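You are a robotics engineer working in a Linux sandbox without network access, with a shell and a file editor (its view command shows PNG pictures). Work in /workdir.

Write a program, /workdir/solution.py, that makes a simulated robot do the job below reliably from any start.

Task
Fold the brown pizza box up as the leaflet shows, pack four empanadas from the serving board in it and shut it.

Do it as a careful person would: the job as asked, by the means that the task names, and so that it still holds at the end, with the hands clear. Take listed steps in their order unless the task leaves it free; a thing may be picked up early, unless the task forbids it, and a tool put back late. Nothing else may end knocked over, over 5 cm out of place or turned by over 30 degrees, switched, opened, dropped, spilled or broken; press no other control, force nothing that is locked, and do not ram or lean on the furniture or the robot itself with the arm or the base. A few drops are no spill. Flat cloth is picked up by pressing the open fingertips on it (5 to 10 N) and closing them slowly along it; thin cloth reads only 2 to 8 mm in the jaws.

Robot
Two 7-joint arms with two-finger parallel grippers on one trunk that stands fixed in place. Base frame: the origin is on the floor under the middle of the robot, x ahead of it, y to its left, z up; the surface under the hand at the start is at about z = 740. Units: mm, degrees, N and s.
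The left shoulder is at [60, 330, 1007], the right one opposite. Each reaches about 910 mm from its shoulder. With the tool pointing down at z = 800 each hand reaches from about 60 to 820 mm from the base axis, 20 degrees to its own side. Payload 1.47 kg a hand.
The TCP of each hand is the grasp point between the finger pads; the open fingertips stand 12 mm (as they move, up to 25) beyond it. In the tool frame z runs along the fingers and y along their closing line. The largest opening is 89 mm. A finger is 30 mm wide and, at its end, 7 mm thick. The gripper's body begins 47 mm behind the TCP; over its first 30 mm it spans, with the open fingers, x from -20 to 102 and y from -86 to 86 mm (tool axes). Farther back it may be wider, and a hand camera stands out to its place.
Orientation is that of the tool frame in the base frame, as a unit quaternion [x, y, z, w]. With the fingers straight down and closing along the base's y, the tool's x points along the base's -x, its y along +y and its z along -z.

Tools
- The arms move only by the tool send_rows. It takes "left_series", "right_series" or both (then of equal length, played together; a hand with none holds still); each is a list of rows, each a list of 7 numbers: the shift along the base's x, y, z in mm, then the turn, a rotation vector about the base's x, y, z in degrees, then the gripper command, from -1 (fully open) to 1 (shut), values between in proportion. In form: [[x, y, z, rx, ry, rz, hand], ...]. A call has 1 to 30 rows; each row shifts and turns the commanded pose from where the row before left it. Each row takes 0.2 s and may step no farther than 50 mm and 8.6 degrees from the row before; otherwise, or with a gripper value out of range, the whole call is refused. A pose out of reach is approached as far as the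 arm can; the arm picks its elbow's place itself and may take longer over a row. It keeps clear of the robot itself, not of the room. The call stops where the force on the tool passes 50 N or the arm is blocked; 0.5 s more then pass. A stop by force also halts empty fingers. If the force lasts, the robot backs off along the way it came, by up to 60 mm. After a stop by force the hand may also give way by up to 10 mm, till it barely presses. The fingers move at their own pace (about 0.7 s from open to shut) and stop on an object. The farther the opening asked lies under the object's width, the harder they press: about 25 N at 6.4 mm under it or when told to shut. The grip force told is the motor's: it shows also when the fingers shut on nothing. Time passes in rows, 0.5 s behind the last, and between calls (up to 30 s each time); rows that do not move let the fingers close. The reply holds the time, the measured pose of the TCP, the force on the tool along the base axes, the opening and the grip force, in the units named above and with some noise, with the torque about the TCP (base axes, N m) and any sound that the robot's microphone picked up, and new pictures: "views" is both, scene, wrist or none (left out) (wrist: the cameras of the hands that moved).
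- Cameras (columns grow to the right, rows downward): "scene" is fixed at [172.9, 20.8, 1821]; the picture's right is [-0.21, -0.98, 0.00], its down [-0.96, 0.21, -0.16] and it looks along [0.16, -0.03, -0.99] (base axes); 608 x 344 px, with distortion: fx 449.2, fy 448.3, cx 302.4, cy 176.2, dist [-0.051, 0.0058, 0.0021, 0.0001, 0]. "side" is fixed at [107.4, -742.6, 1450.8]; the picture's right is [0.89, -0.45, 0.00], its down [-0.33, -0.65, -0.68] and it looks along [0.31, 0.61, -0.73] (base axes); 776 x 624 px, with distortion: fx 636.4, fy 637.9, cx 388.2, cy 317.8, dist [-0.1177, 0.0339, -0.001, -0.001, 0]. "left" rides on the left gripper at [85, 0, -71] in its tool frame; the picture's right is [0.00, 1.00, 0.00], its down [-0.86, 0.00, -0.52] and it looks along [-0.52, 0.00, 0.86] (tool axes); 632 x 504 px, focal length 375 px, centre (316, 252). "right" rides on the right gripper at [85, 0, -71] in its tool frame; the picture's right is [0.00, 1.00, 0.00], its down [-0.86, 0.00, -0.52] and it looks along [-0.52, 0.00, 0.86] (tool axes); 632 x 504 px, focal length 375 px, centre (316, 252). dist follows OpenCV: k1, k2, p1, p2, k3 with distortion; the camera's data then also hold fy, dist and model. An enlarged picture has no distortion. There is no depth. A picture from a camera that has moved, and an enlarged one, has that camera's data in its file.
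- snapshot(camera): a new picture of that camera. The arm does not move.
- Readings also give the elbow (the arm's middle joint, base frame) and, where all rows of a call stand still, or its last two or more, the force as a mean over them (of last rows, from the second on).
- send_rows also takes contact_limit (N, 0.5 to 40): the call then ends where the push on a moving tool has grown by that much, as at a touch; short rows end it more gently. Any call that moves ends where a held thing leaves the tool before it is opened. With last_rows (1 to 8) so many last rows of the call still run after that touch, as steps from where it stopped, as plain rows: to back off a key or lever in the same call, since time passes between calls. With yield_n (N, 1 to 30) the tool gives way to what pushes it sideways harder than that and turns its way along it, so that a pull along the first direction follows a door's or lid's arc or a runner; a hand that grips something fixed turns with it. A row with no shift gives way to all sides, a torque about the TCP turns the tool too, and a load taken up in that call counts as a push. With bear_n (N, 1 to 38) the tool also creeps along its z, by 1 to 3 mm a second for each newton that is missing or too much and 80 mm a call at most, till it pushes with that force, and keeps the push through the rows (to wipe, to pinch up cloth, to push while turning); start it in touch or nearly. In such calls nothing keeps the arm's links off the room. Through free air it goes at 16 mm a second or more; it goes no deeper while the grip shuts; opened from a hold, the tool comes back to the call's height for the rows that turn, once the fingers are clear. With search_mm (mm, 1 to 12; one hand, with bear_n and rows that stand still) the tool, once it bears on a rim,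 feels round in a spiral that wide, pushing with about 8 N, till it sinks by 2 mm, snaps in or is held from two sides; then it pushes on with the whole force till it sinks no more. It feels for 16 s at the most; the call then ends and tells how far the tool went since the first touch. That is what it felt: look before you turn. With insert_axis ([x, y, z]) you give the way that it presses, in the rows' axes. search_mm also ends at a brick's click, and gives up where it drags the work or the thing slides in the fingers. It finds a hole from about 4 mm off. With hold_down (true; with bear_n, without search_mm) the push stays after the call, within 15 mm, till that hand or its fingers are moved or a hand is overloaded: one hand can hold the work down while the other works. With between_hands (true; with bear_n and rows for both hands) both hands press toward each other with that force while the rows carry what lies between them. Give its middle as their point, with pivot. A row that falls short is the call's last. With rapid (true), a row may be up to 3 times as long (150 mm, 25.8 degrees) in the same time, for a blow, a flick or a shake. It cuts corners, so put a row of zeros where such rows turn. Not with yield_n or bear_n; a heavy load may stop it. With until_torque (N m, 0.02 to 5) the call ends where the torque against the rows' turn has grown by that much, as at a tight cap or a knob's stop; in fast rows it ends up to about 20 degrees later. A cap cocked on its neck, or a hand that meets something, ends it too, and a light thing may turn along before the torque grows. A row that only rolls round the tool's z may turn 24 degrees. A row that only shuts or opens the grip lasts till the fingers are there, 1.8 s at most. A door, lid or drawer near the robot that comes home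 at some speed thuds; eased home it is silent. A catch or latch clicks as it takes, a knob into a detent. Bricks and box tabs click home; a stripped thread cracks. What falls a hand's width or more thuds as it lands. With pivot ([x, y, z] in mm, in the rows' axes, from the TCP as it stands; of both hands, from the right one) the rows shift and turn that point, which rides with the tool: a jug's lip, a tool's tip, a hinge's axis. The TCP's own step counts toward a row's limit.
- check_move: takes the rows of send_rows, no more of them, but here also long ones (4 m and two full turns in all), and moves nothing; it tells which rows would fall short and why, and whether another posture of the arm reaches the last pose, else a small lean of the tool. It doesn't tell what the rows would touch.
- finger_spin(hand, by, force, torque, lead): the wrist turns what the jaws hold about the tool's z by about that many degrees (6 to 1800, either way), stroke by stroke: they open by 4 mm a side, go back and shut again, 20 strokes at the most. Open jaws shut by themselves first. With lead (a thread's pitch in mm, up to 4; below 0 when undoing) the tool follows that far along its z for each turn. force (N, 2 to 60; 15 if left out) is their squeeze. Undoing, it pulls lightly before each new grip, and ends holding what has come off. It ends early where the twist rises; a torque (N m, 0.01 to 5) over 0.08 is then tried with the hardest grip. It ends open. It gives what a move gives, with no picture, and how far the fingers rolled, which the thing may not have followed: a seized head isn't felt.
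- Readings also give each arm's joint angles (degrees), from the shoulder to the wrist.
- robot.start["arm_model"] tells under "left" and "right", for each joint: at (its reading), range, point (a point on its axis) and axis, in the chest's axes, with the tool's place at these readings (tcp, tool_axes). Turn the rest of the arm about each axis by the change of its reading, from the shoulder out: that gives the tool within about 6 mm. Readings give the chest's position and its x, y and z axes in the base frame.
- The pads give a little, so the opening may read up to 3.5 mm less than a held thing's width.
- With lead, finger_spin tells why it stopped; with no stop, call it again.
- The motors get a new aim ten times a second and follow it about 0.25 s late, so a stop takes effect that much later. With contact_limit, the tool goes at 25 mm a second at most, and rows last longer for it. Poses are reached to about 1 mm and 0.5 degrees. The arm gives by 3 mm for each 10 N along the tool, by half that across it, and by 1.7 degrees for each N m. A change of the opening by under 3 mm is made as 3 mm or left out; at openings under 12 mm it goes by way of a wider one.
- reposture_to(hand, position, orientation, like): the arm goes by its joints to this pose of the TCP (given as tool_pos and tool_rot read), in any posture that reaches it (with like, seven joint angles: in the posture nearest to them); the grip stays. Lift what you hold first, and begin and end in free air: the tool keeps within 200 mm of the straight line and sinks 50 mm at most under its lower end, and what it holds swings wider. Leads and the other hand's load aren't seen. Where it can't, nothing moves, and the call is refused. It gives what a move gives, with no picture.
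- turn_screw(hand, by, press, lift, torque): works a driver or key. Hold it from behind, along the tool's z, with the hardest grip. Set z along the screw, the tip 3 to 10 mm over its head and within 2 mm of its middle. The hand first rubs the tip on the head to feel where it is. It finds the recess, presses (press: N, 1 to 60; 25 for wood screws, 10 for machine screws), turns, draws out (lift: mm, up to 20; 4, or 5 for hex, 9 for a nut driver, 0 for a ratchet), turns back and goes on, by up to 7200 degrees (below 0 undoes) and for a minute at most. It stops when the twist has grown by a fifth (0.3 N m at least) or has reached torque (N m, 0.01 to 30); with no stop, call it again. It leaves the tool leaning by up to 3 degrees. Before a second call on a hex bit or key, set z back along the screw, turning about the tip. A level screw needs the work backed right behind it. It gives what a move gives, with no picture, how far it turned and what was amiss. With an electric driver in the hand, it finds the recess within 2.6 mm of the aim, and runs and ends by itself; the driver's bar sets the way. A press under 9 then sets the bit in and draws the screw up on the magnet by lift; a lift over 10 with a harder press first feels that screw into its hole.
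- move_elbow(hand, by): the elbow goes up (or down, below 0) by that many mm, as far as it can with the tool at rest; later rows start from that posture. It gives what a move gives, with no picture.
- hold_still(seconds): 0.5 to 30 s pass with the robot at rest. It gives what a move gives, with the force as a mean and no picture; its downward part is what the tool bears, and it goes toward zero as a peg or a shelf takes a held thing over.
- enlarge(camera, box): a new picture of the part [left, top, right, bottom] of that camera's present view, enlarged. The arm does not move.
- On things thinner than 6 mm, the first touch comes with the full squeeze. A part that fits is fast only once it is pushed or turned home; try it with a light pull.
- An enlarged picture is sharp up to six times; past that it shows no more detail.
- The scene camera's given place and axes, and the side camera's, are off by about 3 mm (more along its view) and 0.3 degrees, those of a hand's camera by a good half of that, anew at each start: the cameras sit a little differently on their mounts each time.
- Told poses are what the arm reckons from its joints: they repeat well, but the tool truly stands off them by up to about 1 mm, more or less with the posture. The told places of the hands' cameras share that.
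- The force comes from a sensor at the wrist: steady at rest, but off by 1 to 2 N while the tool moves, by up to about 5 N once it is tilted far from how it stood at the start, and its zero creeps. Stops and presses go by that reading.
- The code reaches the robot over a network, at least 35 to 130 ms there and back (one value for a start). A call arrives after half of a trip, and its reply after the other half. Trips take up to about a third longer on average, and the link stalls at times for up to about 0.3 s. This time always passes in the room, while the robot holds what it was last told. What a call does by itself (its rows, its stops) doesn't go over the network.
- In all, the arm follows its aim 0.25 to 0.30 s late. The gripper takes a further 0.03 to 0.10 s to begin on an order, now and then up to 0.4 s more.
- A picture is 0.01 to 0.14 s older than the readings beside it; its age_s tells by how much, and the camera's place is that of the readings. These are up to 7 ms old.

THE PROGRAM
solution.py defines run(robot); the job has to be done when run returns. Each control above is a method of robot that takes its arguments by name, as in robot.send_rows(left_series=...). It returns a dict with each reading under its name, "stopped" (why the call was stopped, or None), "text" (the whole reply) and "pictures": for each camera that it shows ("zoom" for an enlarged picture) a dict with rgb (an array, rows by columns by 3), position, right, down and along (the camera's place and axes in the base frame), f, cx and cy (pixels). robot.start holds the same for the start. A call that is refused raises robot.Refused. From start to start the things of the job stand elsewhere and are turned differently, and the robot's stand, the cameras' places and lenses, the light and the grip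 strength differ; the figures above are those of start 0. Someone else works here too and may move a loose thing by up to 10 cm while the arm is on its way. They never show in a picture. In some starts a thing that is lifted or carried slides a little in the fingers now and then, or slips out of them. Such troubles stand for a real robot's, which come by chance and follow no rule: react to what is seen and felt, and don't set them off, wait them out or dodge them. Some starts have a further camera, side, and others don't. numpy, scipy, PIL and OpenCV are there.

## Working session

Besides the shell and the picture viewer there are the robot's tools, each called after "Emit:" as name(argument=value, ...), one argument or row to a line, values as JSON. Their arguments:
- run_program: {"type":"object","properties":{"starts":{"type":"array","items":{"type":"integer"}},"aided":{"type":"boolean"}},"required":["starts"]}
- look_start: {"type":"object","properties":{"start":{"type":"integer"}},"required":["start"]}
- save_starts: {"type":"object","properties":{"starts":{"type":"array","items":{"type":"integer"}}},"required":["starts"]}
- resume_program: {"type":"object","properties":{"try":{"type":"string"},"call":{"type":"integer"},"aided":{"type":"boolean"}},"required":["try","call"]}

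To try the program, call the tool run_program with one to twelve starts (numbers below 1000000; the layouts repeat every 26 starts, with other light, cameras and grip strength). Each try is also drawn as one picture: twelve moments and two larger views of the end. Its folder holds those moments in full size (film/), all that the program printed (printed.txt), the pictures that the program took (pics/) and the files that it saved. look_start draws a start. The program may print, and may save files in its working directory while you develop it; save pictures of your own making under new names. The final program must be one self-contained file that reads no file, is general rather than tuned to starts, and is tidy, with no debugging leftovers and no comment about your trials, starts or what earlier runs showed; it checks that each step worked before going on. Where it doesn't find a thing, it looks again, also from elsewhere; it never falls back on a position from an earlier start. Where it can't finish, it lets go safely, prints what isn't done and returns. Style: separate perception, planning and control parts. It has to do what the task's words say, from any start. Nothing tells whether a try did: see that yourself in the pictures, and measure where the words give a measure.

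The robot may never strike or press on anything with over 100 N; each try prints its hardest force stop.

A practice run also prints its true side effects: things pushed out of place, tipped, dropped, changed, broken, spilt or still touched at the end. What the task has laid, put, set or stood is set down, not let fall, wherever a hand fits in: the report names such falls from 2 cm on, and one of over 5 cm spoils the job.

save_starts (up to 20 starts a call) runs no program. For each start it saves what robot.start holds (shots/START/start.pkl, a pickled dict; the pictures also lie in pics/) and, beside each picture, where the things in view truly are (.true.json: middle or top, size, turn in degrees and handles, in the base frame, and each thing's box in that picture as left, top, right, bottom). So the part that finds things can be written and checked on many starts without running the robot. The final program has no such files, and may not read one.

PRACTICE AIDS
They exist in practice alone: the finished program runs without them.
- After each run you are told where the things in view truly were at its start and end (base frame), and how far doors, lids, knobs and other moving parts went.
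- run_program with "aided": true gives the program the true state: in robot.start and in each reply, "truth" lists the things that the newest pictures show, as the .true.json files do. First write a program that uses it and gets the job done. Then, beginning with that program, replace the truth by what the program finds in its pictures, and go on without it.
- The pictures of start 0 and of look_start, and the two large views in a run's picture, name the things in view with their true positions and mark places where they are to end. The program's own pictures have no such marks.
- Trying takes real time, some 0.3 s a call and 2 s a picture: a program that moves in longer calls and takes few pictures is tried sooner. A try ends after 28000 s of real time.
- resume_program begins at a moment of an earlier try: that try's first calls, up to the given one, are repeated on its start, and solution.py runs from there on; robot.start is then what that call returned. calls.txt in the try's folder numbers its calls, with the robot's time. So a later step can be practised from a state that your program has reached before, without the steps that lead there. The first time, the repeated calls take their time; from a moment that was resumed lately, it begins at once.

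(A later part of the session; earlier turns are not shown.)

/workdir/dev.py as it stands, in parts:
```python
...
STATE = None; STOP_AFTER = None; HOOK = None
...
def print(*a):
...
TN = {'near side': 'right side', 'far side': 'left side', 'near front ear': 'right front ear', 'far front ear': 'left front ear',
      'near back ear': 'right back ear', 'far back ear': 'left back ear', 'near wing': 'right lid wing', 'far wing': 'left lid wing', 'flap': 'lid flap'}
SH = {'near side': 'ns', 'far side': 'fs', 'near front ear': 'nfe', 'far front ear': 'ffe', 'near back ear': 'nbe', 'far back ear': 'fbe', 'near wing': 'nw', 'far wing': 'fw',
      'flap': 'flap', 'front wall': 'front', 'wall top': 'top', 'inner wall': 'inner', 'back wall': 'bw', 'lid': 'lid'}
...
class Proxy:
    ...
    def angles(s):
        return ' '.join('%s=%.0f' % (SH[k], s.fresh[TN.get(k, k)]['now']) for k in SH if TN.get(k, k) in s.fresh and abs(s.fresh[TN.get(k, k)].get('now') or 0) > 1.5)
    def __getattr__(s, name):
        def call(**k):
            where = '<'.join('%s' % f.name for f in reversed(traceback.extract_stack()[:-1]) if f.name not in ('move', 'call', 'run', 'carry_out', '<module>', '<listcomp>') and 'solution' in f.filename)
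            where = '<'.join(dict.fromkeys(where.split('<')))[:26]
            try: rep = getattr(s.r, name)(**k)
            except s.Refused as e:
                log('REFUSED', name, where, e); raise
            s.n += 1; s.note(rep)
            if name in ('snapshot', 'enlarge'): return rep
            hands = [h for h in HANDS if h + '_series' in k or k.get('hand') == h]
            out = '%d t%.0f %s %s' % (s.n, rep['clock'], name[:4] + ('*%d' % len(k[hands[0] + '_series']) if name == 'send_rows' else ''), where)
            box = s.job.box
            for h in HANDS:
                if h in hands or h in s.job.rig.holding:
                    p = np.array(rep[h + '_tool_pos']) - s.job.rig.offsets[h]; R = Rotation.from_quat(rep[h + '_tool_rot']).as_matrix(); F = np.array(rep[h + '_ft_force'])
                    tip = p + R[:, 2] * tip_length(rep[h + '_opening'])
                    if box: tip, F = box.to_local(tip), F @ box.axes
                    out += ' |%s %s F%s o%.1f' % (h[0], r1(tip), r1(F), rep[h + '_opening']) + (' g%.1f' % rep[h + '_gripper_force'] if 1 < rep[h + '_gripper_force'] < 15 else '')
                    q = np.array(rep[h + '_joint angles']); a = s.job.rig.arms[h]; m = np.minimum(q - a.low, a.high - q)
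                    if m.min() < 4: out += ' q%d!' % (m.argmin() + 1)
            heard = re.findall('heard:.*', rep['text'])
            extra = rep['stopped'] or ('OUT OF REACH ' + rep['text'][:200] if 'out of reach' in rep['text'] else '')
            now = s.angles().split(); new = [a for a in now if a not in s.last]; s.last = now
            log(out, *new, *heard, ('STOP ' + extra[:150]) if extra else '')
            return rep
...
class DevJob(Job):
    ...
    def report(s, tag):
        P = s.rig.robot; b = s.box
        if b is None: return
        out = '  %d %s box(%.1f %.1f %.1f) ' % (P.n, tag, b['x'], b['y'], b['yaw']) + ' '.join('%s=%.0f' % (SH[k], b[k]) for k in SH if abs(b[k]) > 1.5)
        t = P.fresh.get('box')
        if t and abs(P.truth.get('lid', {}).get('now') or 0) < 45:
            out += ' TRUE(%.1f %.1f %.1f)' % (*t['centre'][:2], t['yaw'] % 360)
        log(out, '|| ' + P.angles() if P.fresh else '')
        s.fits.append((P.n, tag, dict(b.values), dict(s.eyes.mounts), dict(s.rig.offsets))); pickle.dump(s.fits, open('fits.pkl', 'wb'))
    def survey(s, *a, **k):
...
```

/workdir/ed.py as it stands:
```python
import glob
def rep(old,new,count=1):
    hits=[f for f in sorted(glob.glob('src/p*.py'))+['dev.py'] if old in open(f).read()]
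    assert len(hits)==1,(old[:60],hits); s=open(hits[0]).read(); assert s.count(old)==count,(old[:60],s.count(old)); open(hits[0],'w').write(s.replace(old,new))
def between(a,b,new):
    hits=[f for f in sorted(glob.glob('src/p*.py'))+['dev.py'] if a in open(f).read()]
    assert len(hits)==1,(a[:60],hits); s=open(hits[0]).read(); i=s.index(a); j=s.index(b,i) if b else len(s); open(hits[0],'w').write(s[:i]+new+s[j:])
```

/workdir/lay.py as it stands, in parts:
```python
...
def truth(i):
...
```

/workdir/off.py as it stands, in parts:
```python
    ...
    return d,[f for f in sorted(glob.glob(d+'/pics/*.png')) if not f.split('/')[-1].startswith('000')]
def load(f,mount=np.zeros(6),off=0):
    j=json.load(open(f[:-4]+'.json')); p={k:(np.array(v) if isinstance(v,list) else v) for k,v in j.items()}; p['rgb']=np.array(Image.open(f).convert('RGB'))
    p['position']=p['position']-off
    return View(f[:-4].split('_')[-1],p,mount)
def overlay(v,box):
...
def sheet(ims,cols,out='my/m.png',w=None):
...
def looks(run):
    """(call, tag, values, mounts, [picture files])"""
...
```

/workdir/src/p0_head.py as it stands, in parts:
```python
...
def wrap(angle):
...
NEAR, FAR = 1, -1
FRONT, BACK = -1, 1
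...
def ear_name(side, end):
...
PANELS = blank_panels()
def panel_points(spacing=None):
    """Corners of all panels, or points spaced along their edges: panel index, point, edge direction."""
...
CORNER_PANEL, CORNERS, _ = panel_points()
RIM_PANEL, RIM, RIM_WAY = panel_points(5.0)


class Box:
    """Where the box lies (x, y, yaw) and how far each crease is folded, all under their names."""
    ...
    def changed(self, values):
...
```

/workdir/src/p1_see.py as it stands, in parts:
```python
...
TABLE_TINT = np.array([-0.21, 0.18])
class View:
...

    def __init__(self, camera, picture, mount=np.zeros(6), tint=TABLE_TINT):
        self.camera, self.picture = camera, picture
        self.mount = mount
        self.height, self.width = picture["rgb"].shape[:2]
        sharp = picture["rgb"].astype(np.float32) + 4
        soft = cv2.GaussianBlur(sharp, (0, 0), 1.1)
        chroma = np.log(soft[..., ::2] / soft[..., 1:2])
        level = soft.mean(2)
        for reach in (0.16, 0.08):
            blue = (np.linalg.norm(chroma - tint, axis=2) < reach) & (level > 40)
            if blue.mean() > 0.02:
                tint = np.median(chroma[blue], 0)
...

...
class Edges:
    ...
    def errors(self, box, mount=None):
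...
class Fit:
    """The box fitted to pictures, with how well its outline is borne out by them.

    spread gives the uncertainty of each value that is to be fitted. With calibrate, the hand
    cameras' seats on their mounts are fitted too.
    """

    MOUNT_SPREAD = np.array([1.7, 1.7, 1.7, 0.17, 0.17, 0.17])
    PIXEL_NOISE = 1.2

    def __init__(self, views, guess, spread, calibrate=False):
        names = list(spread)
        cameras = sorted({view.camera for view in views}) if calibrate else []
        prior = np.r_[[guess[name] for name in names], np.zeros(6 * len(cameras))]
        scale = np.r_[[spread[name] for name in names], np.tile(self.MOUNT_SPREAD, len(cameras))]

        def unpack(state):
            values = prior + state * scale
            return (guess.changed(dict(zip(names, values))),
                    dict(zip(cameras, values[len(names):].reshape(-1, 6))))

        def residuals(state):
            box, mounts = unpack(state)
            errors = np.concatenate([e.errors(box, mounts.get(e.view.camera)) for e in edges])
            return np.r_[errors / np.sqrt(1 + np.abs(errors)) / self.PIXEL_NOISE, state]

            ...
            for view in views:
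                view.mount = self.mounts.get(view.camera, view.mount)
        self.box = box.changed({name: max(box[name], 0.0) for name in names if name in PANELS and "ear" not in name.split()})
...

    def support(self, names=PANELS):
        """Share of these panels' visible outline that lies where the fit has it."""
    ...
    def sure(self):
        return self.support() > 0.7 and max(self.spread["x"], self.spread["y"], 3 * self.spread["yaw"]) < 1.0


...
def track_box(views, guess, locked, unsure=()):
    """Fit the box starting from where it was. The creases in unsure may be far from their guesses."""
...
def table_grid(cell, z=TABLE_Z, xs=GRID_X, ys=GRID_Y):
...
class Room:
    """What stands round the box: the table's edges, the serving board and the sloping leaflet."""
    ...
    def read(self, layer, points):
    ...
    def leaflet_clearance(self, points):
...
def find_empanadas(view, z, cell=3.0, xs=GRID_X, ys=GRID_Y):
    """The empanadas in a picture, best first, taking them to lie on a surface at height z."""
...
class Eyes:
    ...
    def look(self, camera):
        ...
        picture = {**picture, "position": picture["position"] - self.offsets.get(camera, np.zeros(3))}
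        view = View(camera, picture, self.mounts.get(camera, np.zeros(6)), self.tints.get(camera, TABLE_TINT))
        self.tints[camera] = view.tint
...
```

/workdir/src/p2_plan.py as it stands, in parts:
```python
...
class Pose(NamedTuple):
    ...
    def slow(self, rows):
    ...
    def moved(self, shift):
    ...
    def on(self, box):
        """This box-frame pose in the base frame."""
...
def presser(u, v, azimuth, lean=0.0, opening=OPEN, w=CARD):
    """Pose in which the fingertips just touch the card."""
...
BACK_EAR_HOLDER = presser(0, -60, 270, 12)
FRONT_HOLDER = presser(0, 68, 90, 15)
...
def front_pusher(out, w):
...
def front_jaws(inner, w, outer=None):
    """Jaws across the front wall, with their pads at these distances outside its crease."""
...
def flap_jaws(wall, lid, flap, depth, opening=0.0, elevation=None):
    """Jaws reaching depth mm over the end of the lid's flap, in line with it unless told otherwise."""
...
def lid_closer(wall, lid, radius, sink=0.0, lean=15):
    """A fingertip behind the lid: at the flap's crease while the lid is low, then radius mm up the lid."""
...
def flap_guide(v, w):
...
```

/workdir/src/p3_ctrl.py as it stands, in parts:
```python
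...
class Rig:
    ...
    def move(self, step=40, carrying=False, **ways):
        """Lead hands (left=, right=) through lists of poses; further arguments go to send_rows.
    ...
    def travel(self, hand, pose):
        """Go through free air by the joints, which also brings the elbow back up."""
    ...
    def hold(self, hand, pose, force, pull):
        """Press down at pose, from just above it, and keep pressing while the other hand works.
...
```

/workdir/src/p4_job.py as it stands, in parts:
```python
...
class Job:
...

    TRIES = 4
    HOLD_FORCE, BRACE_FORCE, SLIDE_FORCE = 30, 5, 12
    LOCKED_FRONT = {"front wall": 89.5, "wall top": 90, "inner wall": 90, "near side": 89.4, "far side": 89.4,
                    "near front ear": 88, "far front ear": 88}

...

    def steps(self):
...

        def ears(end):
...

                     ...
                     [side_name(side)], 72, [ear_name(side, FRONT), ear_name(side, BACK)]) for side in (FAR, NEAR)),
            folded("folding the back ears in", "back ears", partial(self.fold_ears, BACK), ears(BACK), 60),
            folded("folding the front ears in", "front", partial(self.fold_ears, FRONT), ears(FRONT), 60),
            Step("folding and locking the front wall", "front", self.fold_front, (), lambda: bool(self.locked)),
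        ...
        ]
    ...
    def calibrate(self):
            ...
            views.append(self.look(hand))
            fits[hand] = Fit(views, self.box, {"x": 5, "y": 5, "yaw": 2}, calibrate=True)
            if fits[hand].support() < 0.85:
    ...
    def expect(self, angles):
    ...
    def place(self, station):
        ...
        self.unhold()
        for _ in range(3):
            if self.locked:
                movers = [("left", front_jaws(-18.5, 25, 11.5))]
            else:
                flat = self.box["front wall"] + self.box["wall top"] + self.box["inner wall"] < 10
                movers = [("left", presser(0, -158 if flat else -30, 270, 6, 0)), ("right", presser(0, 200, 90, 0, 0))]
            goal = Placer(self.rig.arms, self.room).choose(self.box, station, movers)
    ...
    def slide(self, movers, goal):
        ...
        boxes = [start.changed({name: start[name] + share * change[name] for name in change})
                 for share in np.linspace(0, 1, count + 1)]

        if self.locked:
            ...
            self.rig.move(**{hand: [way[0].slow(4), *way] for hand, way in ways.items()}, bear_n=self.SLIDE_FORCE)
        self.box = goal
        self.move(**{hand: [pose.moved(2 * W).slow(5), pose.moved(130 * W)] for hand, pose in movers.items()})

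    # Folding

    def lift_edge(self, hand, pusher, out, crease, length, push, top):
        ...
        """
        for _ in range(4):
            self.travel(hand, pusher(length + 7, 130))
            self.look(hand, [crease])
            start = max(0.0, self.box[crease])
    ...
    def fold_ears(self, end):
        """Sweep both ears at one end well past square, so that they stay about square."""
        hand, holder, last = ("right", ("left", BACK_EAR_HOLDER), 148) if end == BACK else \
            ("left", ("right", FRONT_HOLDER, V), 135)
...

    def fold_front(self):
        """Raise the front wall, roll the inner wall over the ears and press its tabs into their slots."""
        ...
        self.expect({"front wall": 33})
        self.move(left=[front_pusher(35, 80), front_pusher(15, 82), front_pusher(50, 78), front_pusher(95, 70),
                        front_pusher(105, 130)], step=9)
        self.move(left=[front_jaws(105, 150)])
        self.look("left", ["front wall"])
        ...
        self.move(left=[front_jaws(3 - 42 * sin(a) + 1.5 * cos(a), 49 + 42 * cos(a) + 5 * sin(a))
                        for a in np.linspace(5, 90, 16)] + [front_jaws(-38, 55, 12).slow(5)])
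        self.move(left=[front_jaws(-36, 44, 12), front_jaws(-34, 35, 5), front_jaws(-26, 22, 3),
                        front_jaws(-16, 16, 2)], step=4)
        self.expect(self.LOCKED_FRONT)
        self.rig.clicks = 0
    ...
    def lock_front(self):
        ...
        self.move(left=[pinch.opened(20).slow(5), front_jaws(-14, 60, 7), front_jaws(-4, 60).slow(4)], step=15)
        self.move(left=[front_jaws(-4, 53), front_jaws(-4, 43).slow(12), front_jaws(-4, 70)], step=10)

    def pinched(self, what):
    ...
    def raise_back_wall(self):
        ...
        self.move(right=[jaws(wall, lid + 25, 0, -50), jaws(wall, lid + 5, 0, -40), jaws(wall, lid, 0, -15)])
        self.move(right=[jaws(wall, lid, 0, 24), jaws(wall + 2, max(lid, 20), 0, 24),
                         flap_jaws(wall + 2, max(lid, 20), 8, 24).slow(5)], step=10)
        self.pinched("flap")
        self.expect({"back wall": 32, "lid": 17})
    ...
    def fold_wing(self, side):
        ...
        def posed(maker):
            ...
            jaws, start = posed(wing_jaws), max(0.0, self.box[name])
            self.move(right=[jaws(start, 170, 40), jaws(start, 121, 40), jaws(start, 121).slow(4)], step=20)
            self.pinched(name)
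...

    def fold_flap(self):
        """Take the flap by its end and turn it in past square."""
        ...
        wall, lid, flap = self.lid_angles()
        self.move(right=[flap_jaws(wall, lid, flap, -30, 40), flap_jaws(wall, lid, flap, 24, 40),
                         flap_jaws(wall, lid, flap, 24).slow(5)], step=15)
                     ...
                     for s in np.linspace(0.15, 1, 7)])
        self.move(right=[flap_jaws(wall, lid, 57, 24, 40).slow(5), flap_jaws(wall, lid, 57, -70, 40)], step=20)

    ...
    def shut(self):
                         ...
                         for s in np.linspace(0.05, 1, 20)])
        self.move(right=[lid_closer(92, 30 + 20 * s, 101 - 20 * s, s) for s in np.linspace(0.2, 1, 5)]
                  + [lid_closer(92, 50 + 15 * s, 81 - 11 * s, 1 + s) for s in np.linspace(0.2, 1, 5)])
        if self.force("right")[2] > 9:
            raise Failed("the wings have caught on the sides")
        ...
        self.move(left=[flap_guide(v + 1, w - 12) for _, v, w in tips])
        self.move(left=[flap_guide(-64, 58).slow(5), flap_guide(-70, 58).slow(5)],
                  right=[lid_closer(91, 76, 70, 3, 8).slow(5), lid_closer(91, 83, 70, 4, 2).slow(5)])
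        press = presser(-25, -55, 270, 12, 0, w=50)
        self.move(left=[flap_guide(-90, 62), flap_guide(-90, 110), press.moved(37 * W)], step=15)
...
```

```bash
cd /workdir && sed -n 130,146p steps.py | cut -c1-250; cut -c1-200 runs/019_start15/log.txt | tail -14; cat e28.py | cut -c1-250; grep -E " (250|254|258|264) (look|survey)" runs/037_start0/log.txt | sed 's/.*||//'
```

```text
    g.go(right=[Q(0,14,0,-40,30,35),Q(0,8,0,-15,30,35)]); g.go(right=[Q(0,8,0,24,30,35)],step=10)
    g.go(right=[Q(2,15,0,24,30,33),(*Q(2,13,15,24,0),5)]); look(g,'pinched')
    g.go(right=[Q(4+16*s,18+28*s,12-12*s,24,0) for s in np.linspace(0,1,9)]); g.say('lid '+ang(g,*BACK[:3]),['right'])
    g.go(right=[Q(20+72*s,46-36*s,-14*s,24-2*s,0) for s in np.linspace(0.08,1,14)]); look(g,'up')
    g.go(right=[Q(92-42*s,10+15*s,-14+14*s,22+2*s,0) for s in np.linspace(0.1,1,10)]); g.say('down '+ang(g,*BACK[:3]),['right'])
    g.go(right=[(*Q(46,25,0,24,40),6),Q(44,24,0,-30,40)],step=15); g.go(right=[g.T(-146,300,240,frame(-U,-np.array([0,cs(65),sn(65)])),40)]); look(g,'rest',cams=('scene','right','side'))
def squeeze_wing(g,sg,tilt=14,al=112):
    k=BACK[:5]; H,a,m=lid_frame(g.now('back wall'),g.now('lid'))
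    z=-(cs(tilt)*a+sn(tilt)*sg*U); X=cs(tilt)*sg*U-sn(tilt)*a
    def S(x,al,lo,hi): return g.T(*(H+sg*(116.6+x)*U+al*a+m*(lo+hi)/2),frame(X,z),hi-lo)
    g.go(right=[S(55,195,-8,24),S(48,al,-8,24)],step=20); g.go(right=[S(13,al,-8,24)],step=8); g.say('sweep '+ang(g,*k),['right'])
    g.go(right=[S(-10,al,-5,25)],step=5); g.say('sweep '+ang(g,*k),['right'])
    g.go(right=[(*S(-10,al,3,3),4)]); look(g,'squeezed')
    g.go(right=[(*S(-10,al,-5,24),6),S(5,al,-6,24)],step=6); g.go(right=[S(22,al,-8,24)],step=3); g.go(right=[S(48,al,-8,24),S(55,205,-8,24)]); look(g,'rest')
    [429.0, -179.0, 741.0] -175.0 0 {'left side': 83.4, 'left back ear': -37.1, 'left front ear': 78.3, 'right side': 81.8, 'right front ear': 79.3, 'right back ear': -37.1}
[push0] t=135.8 wall=466 | l p[   0.5 -196.2   24.9] e[ 0.5 -5.5 -0.6] F[  1.8 -10.2   5.3] o0.0
[push] t=136.8 wall=471 | l p[   0.4 -195.8   25. ] e[ 0.4 -7.5 -2.5] F[  0.9 -11.9   1.7] o0.0
[push] t=137.7 wall=475 | l p[   0.2 -195.7   25.1] e[ 0.2 -9.  -2.7] F[  0.5 -13.4   1.7] o0.0
[push] t=138.5 wall=479 | l p[  -0.1 -195.1   25.1] e[-0.1 -9.2 -2.9] F[  1.4 -13.9   2.5] o0.0
[arc 4.0] t=141.8 wall=492 | l p[   1.  -147.2  107. ] e[ 1.   0.2 -0.3] F[0.1 0.2 0. ] o0.0
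[push0] t=147.2 wall=509 | l p[  -0.4 -195.2   24.9] e[-0.4 -4.6 -0.6] F[ 0.4 -6.8  3.3] o0.0
[push] t=148.5 wall=514 | l p[  -0.5 -194.8   25. ] e[-0.5 -8.2 -2.2] F[  0.9 -12.8   1.9] o0.0
[push] t=149.4 wall=518 | l p[  -0.6 -194.4   24.9] e[-0.6 -8.8 -2.6] F[  0.8 -12.8   1.7] o0.0
[push] t=150.2 wall=521 | l p[  -0.9 -194.1   25.2] e[-0.9 -9.6 -2.5] F[  1.2 -14.6   0.8] o0.0
[arc 46.9] t=153.5 wall=535 | l p[  -0.6 -147.8  106.7] e[-0.6 -1.8 -0.3] F[-1.6 -3.3  1. ] o0.0
fw=46.9 wt=11.0 iw=9.9 ls=82.4 rs=82.4 lfe=80.0 rfe=80.0
fw=72.6 wt=8.8 iw=7.9 ls=81.8 rs=81.8 lfe=86.1 rfe=86.1
fw=33.5 wt=1.2 iw=1.2 ls=83.6 rs=83.6 lfe=78.3 rfe=79.3
def run(robot):
    g=Rig(robot); g.snap('scene','side'); g.box(); g.seed(lid=16.6,back_wall=25.7,lid_flap=50); K=BACK[:5]
    ur,ul=25,-25
    def push(bw,ld,r,sink=0,ln=15):
        H,a,m=lid_frame(bw,ld)
        p=H+153.1*a-1.5*m-25*np.array([0,cs(75),sn(75)]) if bw+ld<75 else H+r*a+(sink-1.5)*m
        return g.T(ur,p[1],p[2],lean(90,90,ln),0,(-15,0))
    def guide(v,w): return g.T(ul,v,w,lean(270,270,12),0,(-15,0))
    g.jump('left',guide(-190,150)); g.jump('right',(push(26,17,0)[0]+g.B@np.array([0,60,70]),push(26,17,0)[1]))
    t=push(26,17,0); g.go(right=[(t[0]+g.B@np.array([0,15,0]),t[1],0,4)]); g.go(right=[t],step=8)
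    def way(s0,s1,n): return [push(26+66*s,17+13*s,128-max(0,s-0.55)*60) for s in np.linspace(s0,s1,n)]
    g.go(right=way(0.05,0.5,10)); g.say('up '+ang(g,*K),['right'])
    g.go(right=way(0.55,1,10)); g.snap('left'); g.say('wall '+ang(g,*K),['right'])
    g.go(right=[push(92,30+20*s,101-20*s,s) for s in np.linspace(0.2,1,5)]); g.snap('left'); g.say('wings '+ang(g,*K),['right'])
    g.go(right=[push(92,50+15*s,81-11*s,1+s) for s in np.linspace(0.2,1,5)]); g.snap('side','left'); g.say('low '+ang(g,*K),['right']); print(g.truth['box']['centre'],g.calls)
    H,a,m=lid_frame(91,65); C=H+153.1*a
    tip=lambda e:C+40*np.array([0,-cs(e),-sn(e)])
    g.go(left=[guide(tip(26)[1]-15,tip(26)[2]-12)])
    g.go(left=[guide(tip(e)[1]+1,tip(e)[2]-12) for e in np.linspace(26,80,10)]); g.snap('left'); g.say('flap '+ang(g,*K)); print(g.truth['box']['centre'])
    g.go(left=[(*guide(-64,58),5)],right=[(*push(91,76,70,3,8),5)]); g.snap('left'); g.say('in '+ang(g,*K)); print(g.truth['box']['centre'])
    g.go(left=[(*guide(-70,58),5)],right=[(*push(91,83,70,4,2),5)]); g.snap('side','left'); g.say('in '+ang(g,*K))
    g.go(left=[guide(-90,62),guide(-90,110),g.T(ul,-55,90,lean(270,270,12))],step=15); g.say('left off '+ang(g,*K))
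    g.go(left=[(*g.T(ul,-55,62,lean(270,270,12)),5),(*g.T(ul,-55,50,lean(270,270,12)),6)]); g.snap('left'); g.say('press '+ang(g,*K))
    g.go(left=[g.T(ul,-55,90,lean(270,270,12)),guide(-150,180)],right=[g.T(ur,30,100,down(90)),g.T(ur,250,200,down(90))],step=20); g.snap('scene','side','left'); g.say('free '+ang(g,*K))
    for i in range(2): g.still(10); g.snap('left'); g.say('later '+ang(g,*K))
 ns=89 fs=89 nfe=90 ffe=90 nbe=83 fbe=83 front=90 top=83 inner=96 bw=31
 ns=89 fs=89 nfe=90 ffe=90 nbe=83 fbe=83 front=90 top=83 inner=96 bw=31
 ns=89 fs=89 nfe=90 ffe=90 nbe=83 fw=49 front=90 top=83 inner=96 bw=32
 ns=89 fs=89 nfe=90 ffe=90 nbe=81 fbe=81 front=90 top=83 inner=96 bw=24
```

```bash
cd /workdir && head -24 runs/037_start24/log.txt | cut -c1-170; grep -B3 -m1 "PRINT" runs/037_start4/log.txt | cut -c1-170; cat > t6.py <<'EOF'
from off import *
ims=[]
for a in sys.argv[1:]:
    run,n=a.split(':'); l=[l for l in looks(run) if l[0]==int(n)][0]
    for f in l[4]:
        h=f[:-4].split('_')[-1]; v=load(f,l[3].get(h,np.zeros(6)),l[5].get(h,0)); b=Box(l[2]); fit=track_box([v],b,())
        print(f,'sup %.2f'%fit.support(),{k:(int(fit.agreeing[k]),int(fit.against[k])) for k in PANELS if fit.against[k]>2},np.round(v.tint,2))
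        c=np.zeros_like(v.picture['rgb']); c[v.table]=(40,60,200); c[v.card]=(200,150,80); c[v.wood]=(200,0,0); c[v.paper]=255; c[v.pastry>0.5]=(255,255,0)
        ims+=[overlay(v,b),c]
sheet(ims,2 if len(ims)<=4 else 4,w=None if len(ims)<=4 else 400)
EOF
n=$(grep -B1 -m1 PRINT runs/037_start4/log.txt | head -1 | awk '{print $1}'); m=$(grep -B1 -m1 PRINT runs/037_start24/log.txt | head -1 | awk '{print $1}'); python3 t6.py 037_start24:$m 037_start4:$n
```

```text
STEP folding the far side up call 0 wall 0
1 t6 repo travel<survey |l [470 174 1173] F[-0 -0 -0] o88.8 
2 t12 repo travel<survey |r [470 -333 1173] F[0 0 0] o88.8 
  4 survey box(568.0 -192.0 156.1)  TRUE(564.0 -193.0 156.0) || 
  SLIDE to 520.0 -130.0 180.0
5 t15 send*1 travel<approach<slide<plac |l [239 -298 422] F[-0 0 -0] o0.0 
6 t16 repo travel<approach<slide<plac |l [-0 -158 194] F[-0 -0 -0] o0.0 
  7 look box(564.6 -194.9 156.1)  TRUE(564.0 -193.0 156.0) || 
8 t18 send*3 approach<slide<place |l [-0 -158 76] F[-0 -0 -1] o0.0 
9 t21 send*14 approach<slide<place |l [-0 -158 9] F[-0 -0 -0] o0.0 
10 t23 send*1 travel<approach<slide<plac |r [29 168 421] F[-0 -0 0] o0.0 
11 t24 repo travel<approach<slide<plac |r [0 200 193] F[-0 -0 -0] o0.0 
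  12 look box(564.6 -194.9 156.1)  TRUE(564.0 -193.0 156.0) || 
PRINT Trouble with folding the far side up: the box isn't as expected
13 t28 send*11 let_go |l [1 -165 148] F[-0 0 -1] o13.5 
14 t31 send*11 let_go |r [0 200 333] F[-0 -0 -0] o14.0 
15 t32 send*1 travel<survey |l [1 -166 161] F[-0 0 -1] o88.8 
16 t34 repo travel<survey |l [208 -312 435] F[-0 0 0] o88.8 
17 t35 send*1 travel<survey |r [0 200 346] F[0 -0 0] o88.8 
18 t37 repo travel<survey |r [3 153 433] F[0 -0 0] o88.8 
  20 survey box(567.8 -191.8 156.0) ffe=9 fbe=-2 TRUE(564.0 -193.0 156.0) || 
  SLIDE to 570.0 -210.0 176.0
21 t39 send*1 travel<approach<slide<plac |l [212 -310 422] F[0 0 -0] o0.0 
22 t41 repo travel<approach<slide<plac |l [0 -158 194] F[-1 -0 -0] o0.0 
  69 look box(448.5 -167.7 197.2)  TRUE(449.0 -168.0 197.0) || 
70 t118 repo travel<calibrate<place |l [1 -120 169] F[0 1 0] o88.8 
  71 look box(448.5 -167.7 197.2)  TRUE(449.0 -168.0 197.0) || 
PRINT Trouble with folding the far side up: the box isn't as expected
runs/037_start24/pics/016_right.png sup 0.61 {'inner wall': (13, 15), 'flap': (3, 3), 'near side': (0, 3), 'near front ear': (6, 5), 'near back ear': (0, 8), 'near wing': (3, 26), 'far front ear': (6, 5)} [-0.27  0.23]
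runs/037_start4/pics/090_left.png sup 0.68 {'inner wall': (32, 21), 'near side': (0, 7), 'near front ear': (6, 11)} [-0.22  0.17]
```

View /workdir/my/m.png

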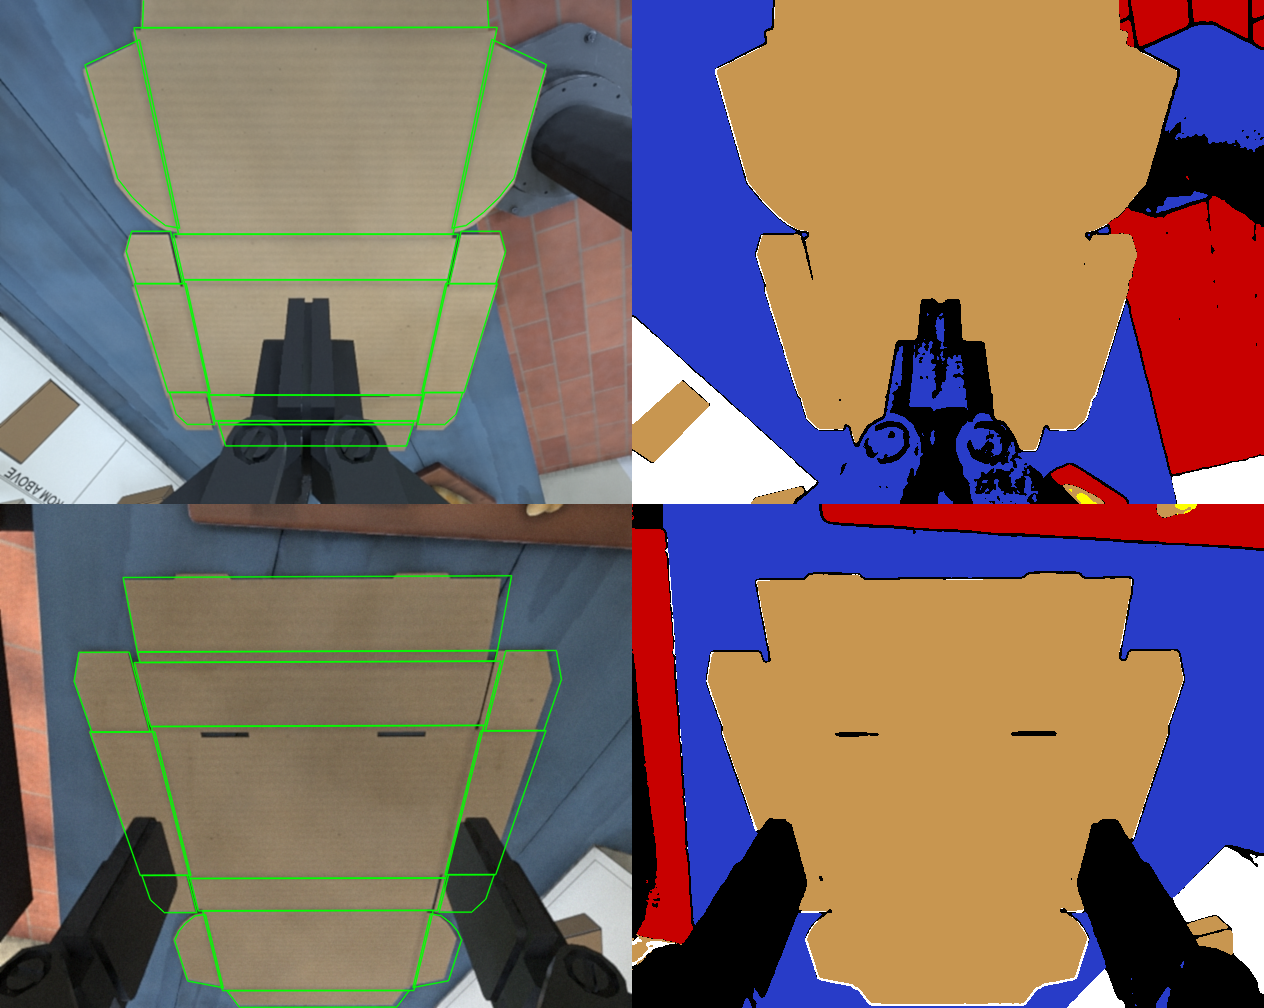

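```bash
cd /workdir && grep -hE "SLIDE|slide<place \||slide<plac|survey box" runs/037_start4/log.txt | grep -v "travel\|approach" | sed -e 's/||.*//' -e 's/) .* TRUE/) T/' | cut -c1-150 | head -40
```

```text
  4 survey box(490.5 -172.8 174.0) T(492.0 -173.0 174.0) 
  SLIDE to 440.0 -170.0 200.0
15 t31 send*6 slide<place |l [2 -158 5] F[4 0 10] o0.0 |r [1 200 3] F[3 -0 10] o0.0 
16 t36 send*21 slide<place |l [116 -140 5] F[-6 -2 12] o0.0 |r [-36 184 3] F[3 3 11] o0.0 
17 t38 send*9 slide<place |l [-0 -158 132] F[0 1 0] o0.0 |r [-0 199 134] F[-0 -0 -0] o0.0 
  23 survey box(461.5 -165.9 190.4) T(464.0 -166.0 190.0) 
  SLIDE to 440.0 -170.0 200.0
34 t63 send*6 slide<place |l [2 -159 4] F[5 -3 12] o0.0 |r [1 200 3] F[3 -1 10] o0.0 
35 t66 send*12 slide<place |l [44 -156 5] F[-6 -0 11] o0.0 |r [-9 198 2] F[5 2 12] o0.0 
36 t68 send*9 slide<place |l [0 -159 132] F[0 0 -0] o0.0 |r [0 200 132] F[-0 0 -1] o0.0 
  42 survey box(452.2 -166.9 195.0) T(454.0 -167.0 195.0) 
  SLIDE to 440.0 -170.0 200.0
53 t93 send*6 slide<place |l [2 -158 4] F[3 -1 11] o0.0 |r [1 200 3] F[2 -1 10] o0.0 
54 t96 send*10 slide<place |l [22 -157 5] F[-6 0 11] o0.0 |r [-2 200 3] F[5 1 12] o0.0 
55 t98 send*9 slide<place |l [0 -159 132] F[-0 0 -0] o0.0 |r [0 200 133] F[0 0 0] o0.0 
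  61 survey box(447.0 -167.7 197.4) T(449.0 -168.0 197.0) 
  76 survey box(447.4 -167.6 197.4) T(449.0 -168.0 197.0) 
  115 survey box(449.2 -169.0 197.2) T(451.0 -169.0 197.0) 
  149 survey box(452.6 -169.9 197.7) T(453.0 -170.0 198.0) 
  167 survey box(453.2 -171.3 197.6) T(454.0 -170.0 198.0) 
  172 survey box(452.5 -170.1 197.7) T(454.0 -170.0 198.0) 
  SLIDE to 390.0 -220.0 184.0
183 t329 send*6 slide<place |l [-0 -159 4] F[1 -2 10] o0.0 |r [1 200 3] F[4 -2 13] o0.0 nbe=81 
184 t334 send*19 slide<place |l [34 -127 4] F[-2 -2 9] o0.0 |r [117 223 2] F[-5 -1 13] o0.0 nfe=-38 ffe=-34 
185 t336 send*9 slide<place |l [-1 -158 134] F[0 0 -1] o0.0 |r [0 200 131] F[0 0 -0] o0.0 
  191 survey box(401.8 -216.9 187.2) T(403.0 -217.0 187.0) 
  SLIDE to 470.0 -200.0 196.0
202 t362 send*6 slide<place |l [0 -160 4] F[2 -1 9] o0.0 |r [0 200 3] F[4 1 13] o0.0 nbe=81 
203 t366 send*16 slide<place |l [-43 -166 4] F[5 1 12] o0.0 |r [-96 189 3] F[5 1 11] o0.0 fbe=79 
204 t368 send*9 slide<place |l [-1 -160 134] F[0 0 -1] o0.0 |r [1 200 134] F[0 0 -1] o0.0 nfe=-38 
  210 survey box(459.8 -204.1 193.0) T(461.0 -204.0 193.0) 
  228 survey box(460.9 -202.3 193.0) T(462.0 -203.0 193.0) 
  290 survey box(457.9 -185.4 193.3) T(463.0 -200.0 193.0) 
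  SLIDE to 460.0 -200.0 196.0
301 t720 send*6 slide<place |l [2 -31 5] F[2 -2 8] o0.0 |r [1 199 3] F[4 -1 12] o0.0 
302 t722 send*8 slide<place |l [1 -31 5] F[-2 1 10] o0.0 |r [-4 200 3] F[7 0 12] o0.0 
303 t724 send*9 slide<place |l [-0 -31 132] F[0 0 1] o0.0 |r [-1 201 134] F[1 -0 0] o0.0 
  309 survey box(460.9 -200.8 193.7) T(462.0 -200.0 194.0) 
  316 survey box(461.5 -201.0 193.7) T(462.0 -200.0 194.0) 
  323 survey box(461.1 -201.1 193.7) T(462.0 -200.0 194.0) 
```

```bash
cd /workdir && python3 - <<'EOF'
from ed import *
rep('''    def __init__(self, camera, picture, mount=np.zeros(6), tint=TABLE_TINT):
        self.camera, self.picture = camera, picture
        self.mount = mount
''','''    MOUNT_SPREAD = np.array([1.7, 1.7, 3.0, 0.17, 0.17, 0.17])

    def __init__(self, camera, picture, mount=None, tint=TABLE_TINT):
        self.camera, self.picture = camera, picture
        self.mount = self.usual_mount = np.zeros(6) if mount is None else mount
        self.mount_spread = self.MOUNT_SPREAD * (1.0 if mount is None else 0.25)
''')
between('    """The box fitted to pictures','        def residuals(state):','''    """The box fitted to pictures, with how well its outline is borne out by them.

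    spread gives the uncertainty of each value that is to be fitted. How the cameras sit on
    their mounts is fitted too.
    """

    PIXEL_NOISE = 1.2

    def __init__(self, views, guess, spread):
        names = list(spread)
        cameras = {view.camera: view for view in views}
        prior = np.concatenate([[guess[name] for name in names], *(v.usual_mount for v in cameras.values())])
        scale = np.concatenate([[spread[name] for name in names], *(v.mount_spread for v in cameras.values())])

        def unpack(state):
            values = prior + state * scale
            return (guess.changed(dict(zip(names, values))),
                    dict(zip(cameras, values[len(names):].reshape(-1, 6))))

''')
rep('e.errors(box, mounts.get(e.view.camera))','e.errors(box, mounts[e.view.camera])')
rep('view.mount = self.mounts.get(view.camera, view.mount)','view.mount = self.mounts[view.camera]')
rep('''3 * self.spread["yaw"]) < 1.0''','''5 * self.spread["yaw"]) < 2.5''')
rep('self.mounts.get(camera, np.zeros(6)), self.tints','self.mounts.get(camera), self.tints')
rep('{"x": 5, "y": 5, "yaw": 2}, calibrate=True)','{"x": 5, "y": 5, "yaw": 2})')
# slide
rep('presser(0, -158 if flat else -30, 270, 6, 0)','presser(0, -135 if flat else -30, 270, 6, 0)')
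rep('''                 for share in np.linspace(0, 1, count + 1)]
''','''                 for share in np.linspace(0, 1 if self.locked else self.SLIP_ALLOWANCE, count + 1)]
''')
rep('''        self.box = goal
        self.move(**{hand: [pose.moved(2 * W).slow(5), pose.moved(130 * W)] for hand, pose in movers.items()})
''','''        self.box = goal
        self.rig.move(**{hand: [pose.moved(2 * W).on(boxes[-1]).slow(5), pose.moved(130 * W).on(boxes[-1])]
                         for hand, pose in movers.items()})
''')
rep('''= 30, 5, 12
''','''= 30, 5, 12
    SLIP_ALLOWANCE = 1.25
''')
rep('''        for _ in range(3):
            if self.locked:
                movers''','''        for _ in range(4):
            if self.locked:
                movers''')
# ears
between('        hand, holder, last = ("right"','    def fold_front(','''        hand, holder = ("right", ("left", BACK_EAR_HOLDER)) if end == BACK else ("left", ("right", FRONT_HOLDER, V))
        self.hold(*holder)
        for side in (NEAR, FAR):
            name, pusher = ear_name(side, end), partial(ear_pusher, side, end)
            if self.box[name] > 75:
                continue
            self.travel(hand, pusher(-78, 58, 150))
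            self.look(hand, [name])
            self.expect({name: 86})
            self.move(**{hand: [pusher(-78, 58), *map(pusher, np.linspace(-65, 148, 19))]})
            self.move(**{hand: [*map(pusher, np.linspace(138, 35, 10)), pusher(35, 46, 150)]})

''')
rep('ears(BACK), 60)','ears(BACK), 75)'); rep('ears(FRONT), 60)','ears(FRONT), 75)')
rep('''        self.move(left=[front_pusher(35, 80), front_pusher(15, 82), front_pusher(50, 78), front_pusher(95, 70),
                        front_pusher(105, 130)], step=9)
''','''        self.move(left=[front_pusher(35, 80), front_pusher(15, 82)], step=9)
        self.move(left=[front_pusher(50, 78), front_pusher(95, 70), front_pusher(105, 130)], step=9)
''')
rep('''                        for a in np.linspace(5, 90, 16)] + [front_jaws(-38, 55, 12).slow(5)])
        self.move(left=[front_jaws(-36, 44, 12), front_jaws(-34, 35, 5), front_jaws(-26, 22, 3),
                        front_jaws(-16, 16, 2)], step=4)
''','''                        for a in np.linspace(5, 90, 20)])
        self.move(left=[front_jaws(-38, 55, 12).slow(5)])
        self.move(left=[front_jaws(-36, 44, 12), front_jaws(-34, 35, 5)], step=4)
        self.move(left=[front_jaws(-26, 22, 3), front_jaws(-16, 16, 2)], step=4)
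''')
rep('''        self.move(left=[front_jaws(-4, 53), front_jaws(-4, 43).slow(12), front_jaws(-4, 70)], step=10)
''','''        self.move(left=[front_jaws(-4, 53), front_jaws(-4, 43).slow(8)], step=10)
        self.move(left=[front_jaws(-4, 70)], step=10)
''')
rep('''        self.move(right=[jaws(wall, lid, 0, 24), jaws(wall + 2, max(lid, 20), 0, 24),
                         flap_jaws(wall + 2, max(lid, 20), 8, 24).slow(5)], step=10)
''','''        self.move(right=[jaws(wall, lid, 0, 24)], step=10)
        self.move(right=[jaws(wall + 2, max(lid, 20), 0, 24), flap_jaws(wall + 2, max(lid, 20), 8, 24).slow(5)], step=10)
''')
between('            self.move(right=[jaws(start, 170, 40)','    def fold_flap(','''            self.move(right=[jaws(start, 170, 40), jaws(start, 121, 40)], step=20)
            self.move(right=[jaws(start, 121).slow(4)])
            self.pinched(name)
            self.expect({name: 53})
            self.move(right=[jaws(a, 121) for a in np.linspace(start + 7, 105, 14)])
            self.move(right=[jaws(a, 121) for a in np.linspace(98, 58, 7)])
            self.move(right=[jaws(58, 121, 25).slow(4), jaws(58, 200, 25)], step=25)
        else:
            self.move(right=[posed(wing_jaws)(58, 200, 25)])
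        self.move(right=[posed(wing_squeezer)(35, 200), posed(wing_squeezer)(48, 175)])
        self.look("right")
        squeezer = posed(wing_squeezer)
        self.expect({name: 90})
        self.move(right=[squeezer(48)], step=20)
        self.move(right=[squeezer(13), squeezer(-10, rear=-5, front=25)], step=5)
        self.move(right=[squeezer(-10, rear=3, front=3).slow(4)])
        self.move(right=[squeezer(-10, rear=-5).slow(6), squeezer(5, rear=-6).slow(3), squeezer(22).slow(6),
                         squeezer(48), squeezer(40, 190), squeezer(-50, 260)])

''')
between('        self.move(right=[flap_jaws(wall, lid, flap, -30, 40)','        self.move(right=[flap_jaws(wall, lid, 57, 24, 40)','''        self.move(right=[flap_jaws(wall, lid, flap, -30, 40), flap_jaws(wall, lid, flap, 24, 40)], step=15)
        self.move(right=[flap_jaws(wall, lid, flap, 24).slow(5)])
        self.pinched("flap")
        self.expect({"flap": 50, "back wall": 26})
        self.move(right=[flap_jaws(20, 2, a, 24) for a in np.linspace(flap + 12, 104, 13)])
        self.move(right=[flap_jaws(20 + (wall - 20) * s, 2 + (lid - 2) * s, 104 - 47 * s, 24)
                         for s in np.linspace(0.15, 1, 7)])
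''')
rep('''        self.move(right=[lid_closer(92, 30 + 20 * s, 101 - 20 * s, s) for s in np.linspace(0.2, 1, 5)]
                  + [lid_closer(92, 50 + 15 * s, 81 - 11 * s, 1 + s) for s in np.linspace(0.2, 1, 5)])
''','''        self.move(right=[lid_closer(92, 30 + 20 * s, 101 - 20 * s, s) for s in np.linspace(0.2, 1, 5)])
        self.move(right=[lid_closer(92, 50 + 15 * s, 81 - 11 * s, 1 + s) for s in np.linspace(0.2, 1, 5)])
''')
rep('''        self.move(left=[flap_guide(-64, 58).slow(5), flap_guide(-70, 58).slow(5)],
                  right=[lid_closer(91, 76, 70, 3, 8).slow(5), lid_closer(91, 83, 70, 4, 2).slow(5)])
''','''        self.move(left=[flap_guide(-64, 58).slow(5)], right=[lid_closer(91, 76, 70, 3, 8).slow(5)])
        self.move(left=[flap_guide(-70, 58).slow(5)], right=[lid_closer(91, 83, 70, 4, 2).slow(5)])
''')
# dev: extra truth picture
rep('''        out = '  %d %s box''','''        n = P.n
        if P.truth and (b['back wall'] + b['lid'] > 5 or 3 < b['front wall'] < 85): P.snapshot(camera='side' if 'side' in P.start.get('pictures', {}) or STATE else 'scene')
        out = '  %d %s box''')
rep("""% (P.n, tag, b['x']""","""% (n, tag, b['x']""")
rep("s.fits.append((P.n, tag,","s.fits.append((n, tag,")
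rep("""if abs(b[k]) > 1.5)
        t = P.fresh""","""if abs(b[k]) > 1.5 and k not in s.locked)
        t = P.fresh""")
rep("""for k in SH if TN.get(k, k) in s.fresh and""","""for k in SH if k not in s.job.locked and TN.get(k, k) in s.fresh and""")
rep("if h in hands or h in s.job.rig.holding:","if h in hands or h in s.job.rig.holding and abs(rep[h + '_ft_force'][2] - 30) > 5:")
s=open('off.py').read().replace('mount=np.zeros(6),off','mount=None,off'); open('off.py','w').write(s)
s=open('t6.py').read().replace('l[3].get(h,np.zeros(6))','l[3].get(h)'); open('t6.py','w').write(s)
EOF
python3 t6.py 037_start24:12 037_start4:71; python3 -c "
import pickle
for s in (0,4,15): print(s,sorted(pickle.load(open(f'runs/037_start{s}/states.pkl','rb'))))"; python3 - <<'EOF'
import pickle
print([i for i in range(26) if 'side' not in pickle.load(open(f'/workdir/shots/{i}/start.pkl','rb'))['pictures']])
EOF
```

```text
runs/037_start24/pics/016_right.png sup 0.92 {'inner wall': (19, 15)} [-0.27  0.23]
runs/037_start4/pics/090_left.png sup 0.93 {'inner wall': (48, 14)} [-0.22  0.17]
0 [4, 23, 39, 65, 94, 113, 131, 136, 155, 173, 220, 226, 250, 264, 271, 283, 302, 309, 321, 340, 347, 359, 378]
4 [4, 23, 42, 61, 76, 92, 115, 149, 167, 172, 191, 210, 228, 290, 309, 316, 323]
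15 [4, 20, 44, 63, 94, 112, 117, 136, 155, 173, 230, 280, 294]
[]
```

```bash
cd /workdir && python3 - <<'EOF'
from ed import *
rep('''RIM_PANEL, RIM, RIM_WAY = panel_points(5.0)
''','''RIM_PANEL, RIM, RIM_WAY = panel_points(5.0)
RIM[(RIM[:, 1] < -181) & (np.abs(np.abs(RIM[:, 0]) - 67.5) < 17)] -= 3 * V  # the inner wall's two tabs
''')
EOF
cat > t7.py <<'EOF'
from off import *
from lay import truth
ims=[]
for run in sys.argv[1:]:
    i=int(run.split('start')[1])%26; T=truth(i); L=[l for l in looks(run) if l[1]=='survey' and len(l[4])==2]; l=L[min(2,len(L)-1)]
    vs=[load(f,l[3].get(f[:-4].split('_')[-1]),l[5].get(f[:-4].split('_')[-1],0)) for f in l[4]]; b=Box(l[2])
    for v in vs:
        out=[]
        for e in find_empanadas(v,752):
            t=min(T['emp'].values(),key=lambda t:np.linalg.norm(np.array(t['centre'][:2])-e.foot[:2]))
            out.append('(%.0f %.0f %.0f s%.2f)'%(*(e.foot[:2]-t['centre'][:2]),wrap(e.yaw-t['yaw']),e.score))
        print(run,v.camera,*out)
    r=Room(vs,b); g=table_grid(4); m=np.zeros(g.shape,np.uint8); m[r.inset>0]=(40,60,200); m[r.gap<=0]=(200,0,0); m[r.leaflet_clearance(g)<0]=255
    P=((b.place(RIM_PANEL,RIM)[:,:2]-[160,-760])/4).astype(int); m[P[:,0],P[:,1]]=(0,255,0)
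    ims+=[vs[0].picture['rgb'],vs[1].picture['rgb'],cv2.copyMakeBorder(cv2.resize(m[::-1,::-1],(632,343)),80,81,0,0,0)]
sheet(ims,3,w=420)
EOF
python3 t7.py 037_start0 037_start4 037_start15 037_start24
```

```text
037_start0 left (-2 4 -1 s0.86) (-2 1 0 s0.85) (2 2 1 s0.82) (1 0 1 s0.82)
037_start0 right (7 9 -178 s0.65)
037_start4 left (-2 0 0 s0.84) (-2 0 1 s0.83) (1 -2 1 s0.83) (0 -2 1 s0.82)
037_start4 right (4 3 2 s0.77) (4 0 1 s0.67) (3 -2 -1 s0.67) (1 4 3 s0.66)
037_start15 left (1 1 0 s0.86) (-1 1 -1 s0.86) (-3 0 -2 s0.83) (0 1 -0 s0.81)
037_start15 right (-10 1 165 s0.67) (-9 1 165 s0.52)
037_start24 left (3 -1 1 s0.89) (4 -3 0 s0.87) (2 1 2 s0.83) (2 1 3 s0.79)
037_start24 right (12 -1 -17 s0.67) (4 15 -0 s0.66) (11 -5 8 s0.58)
```

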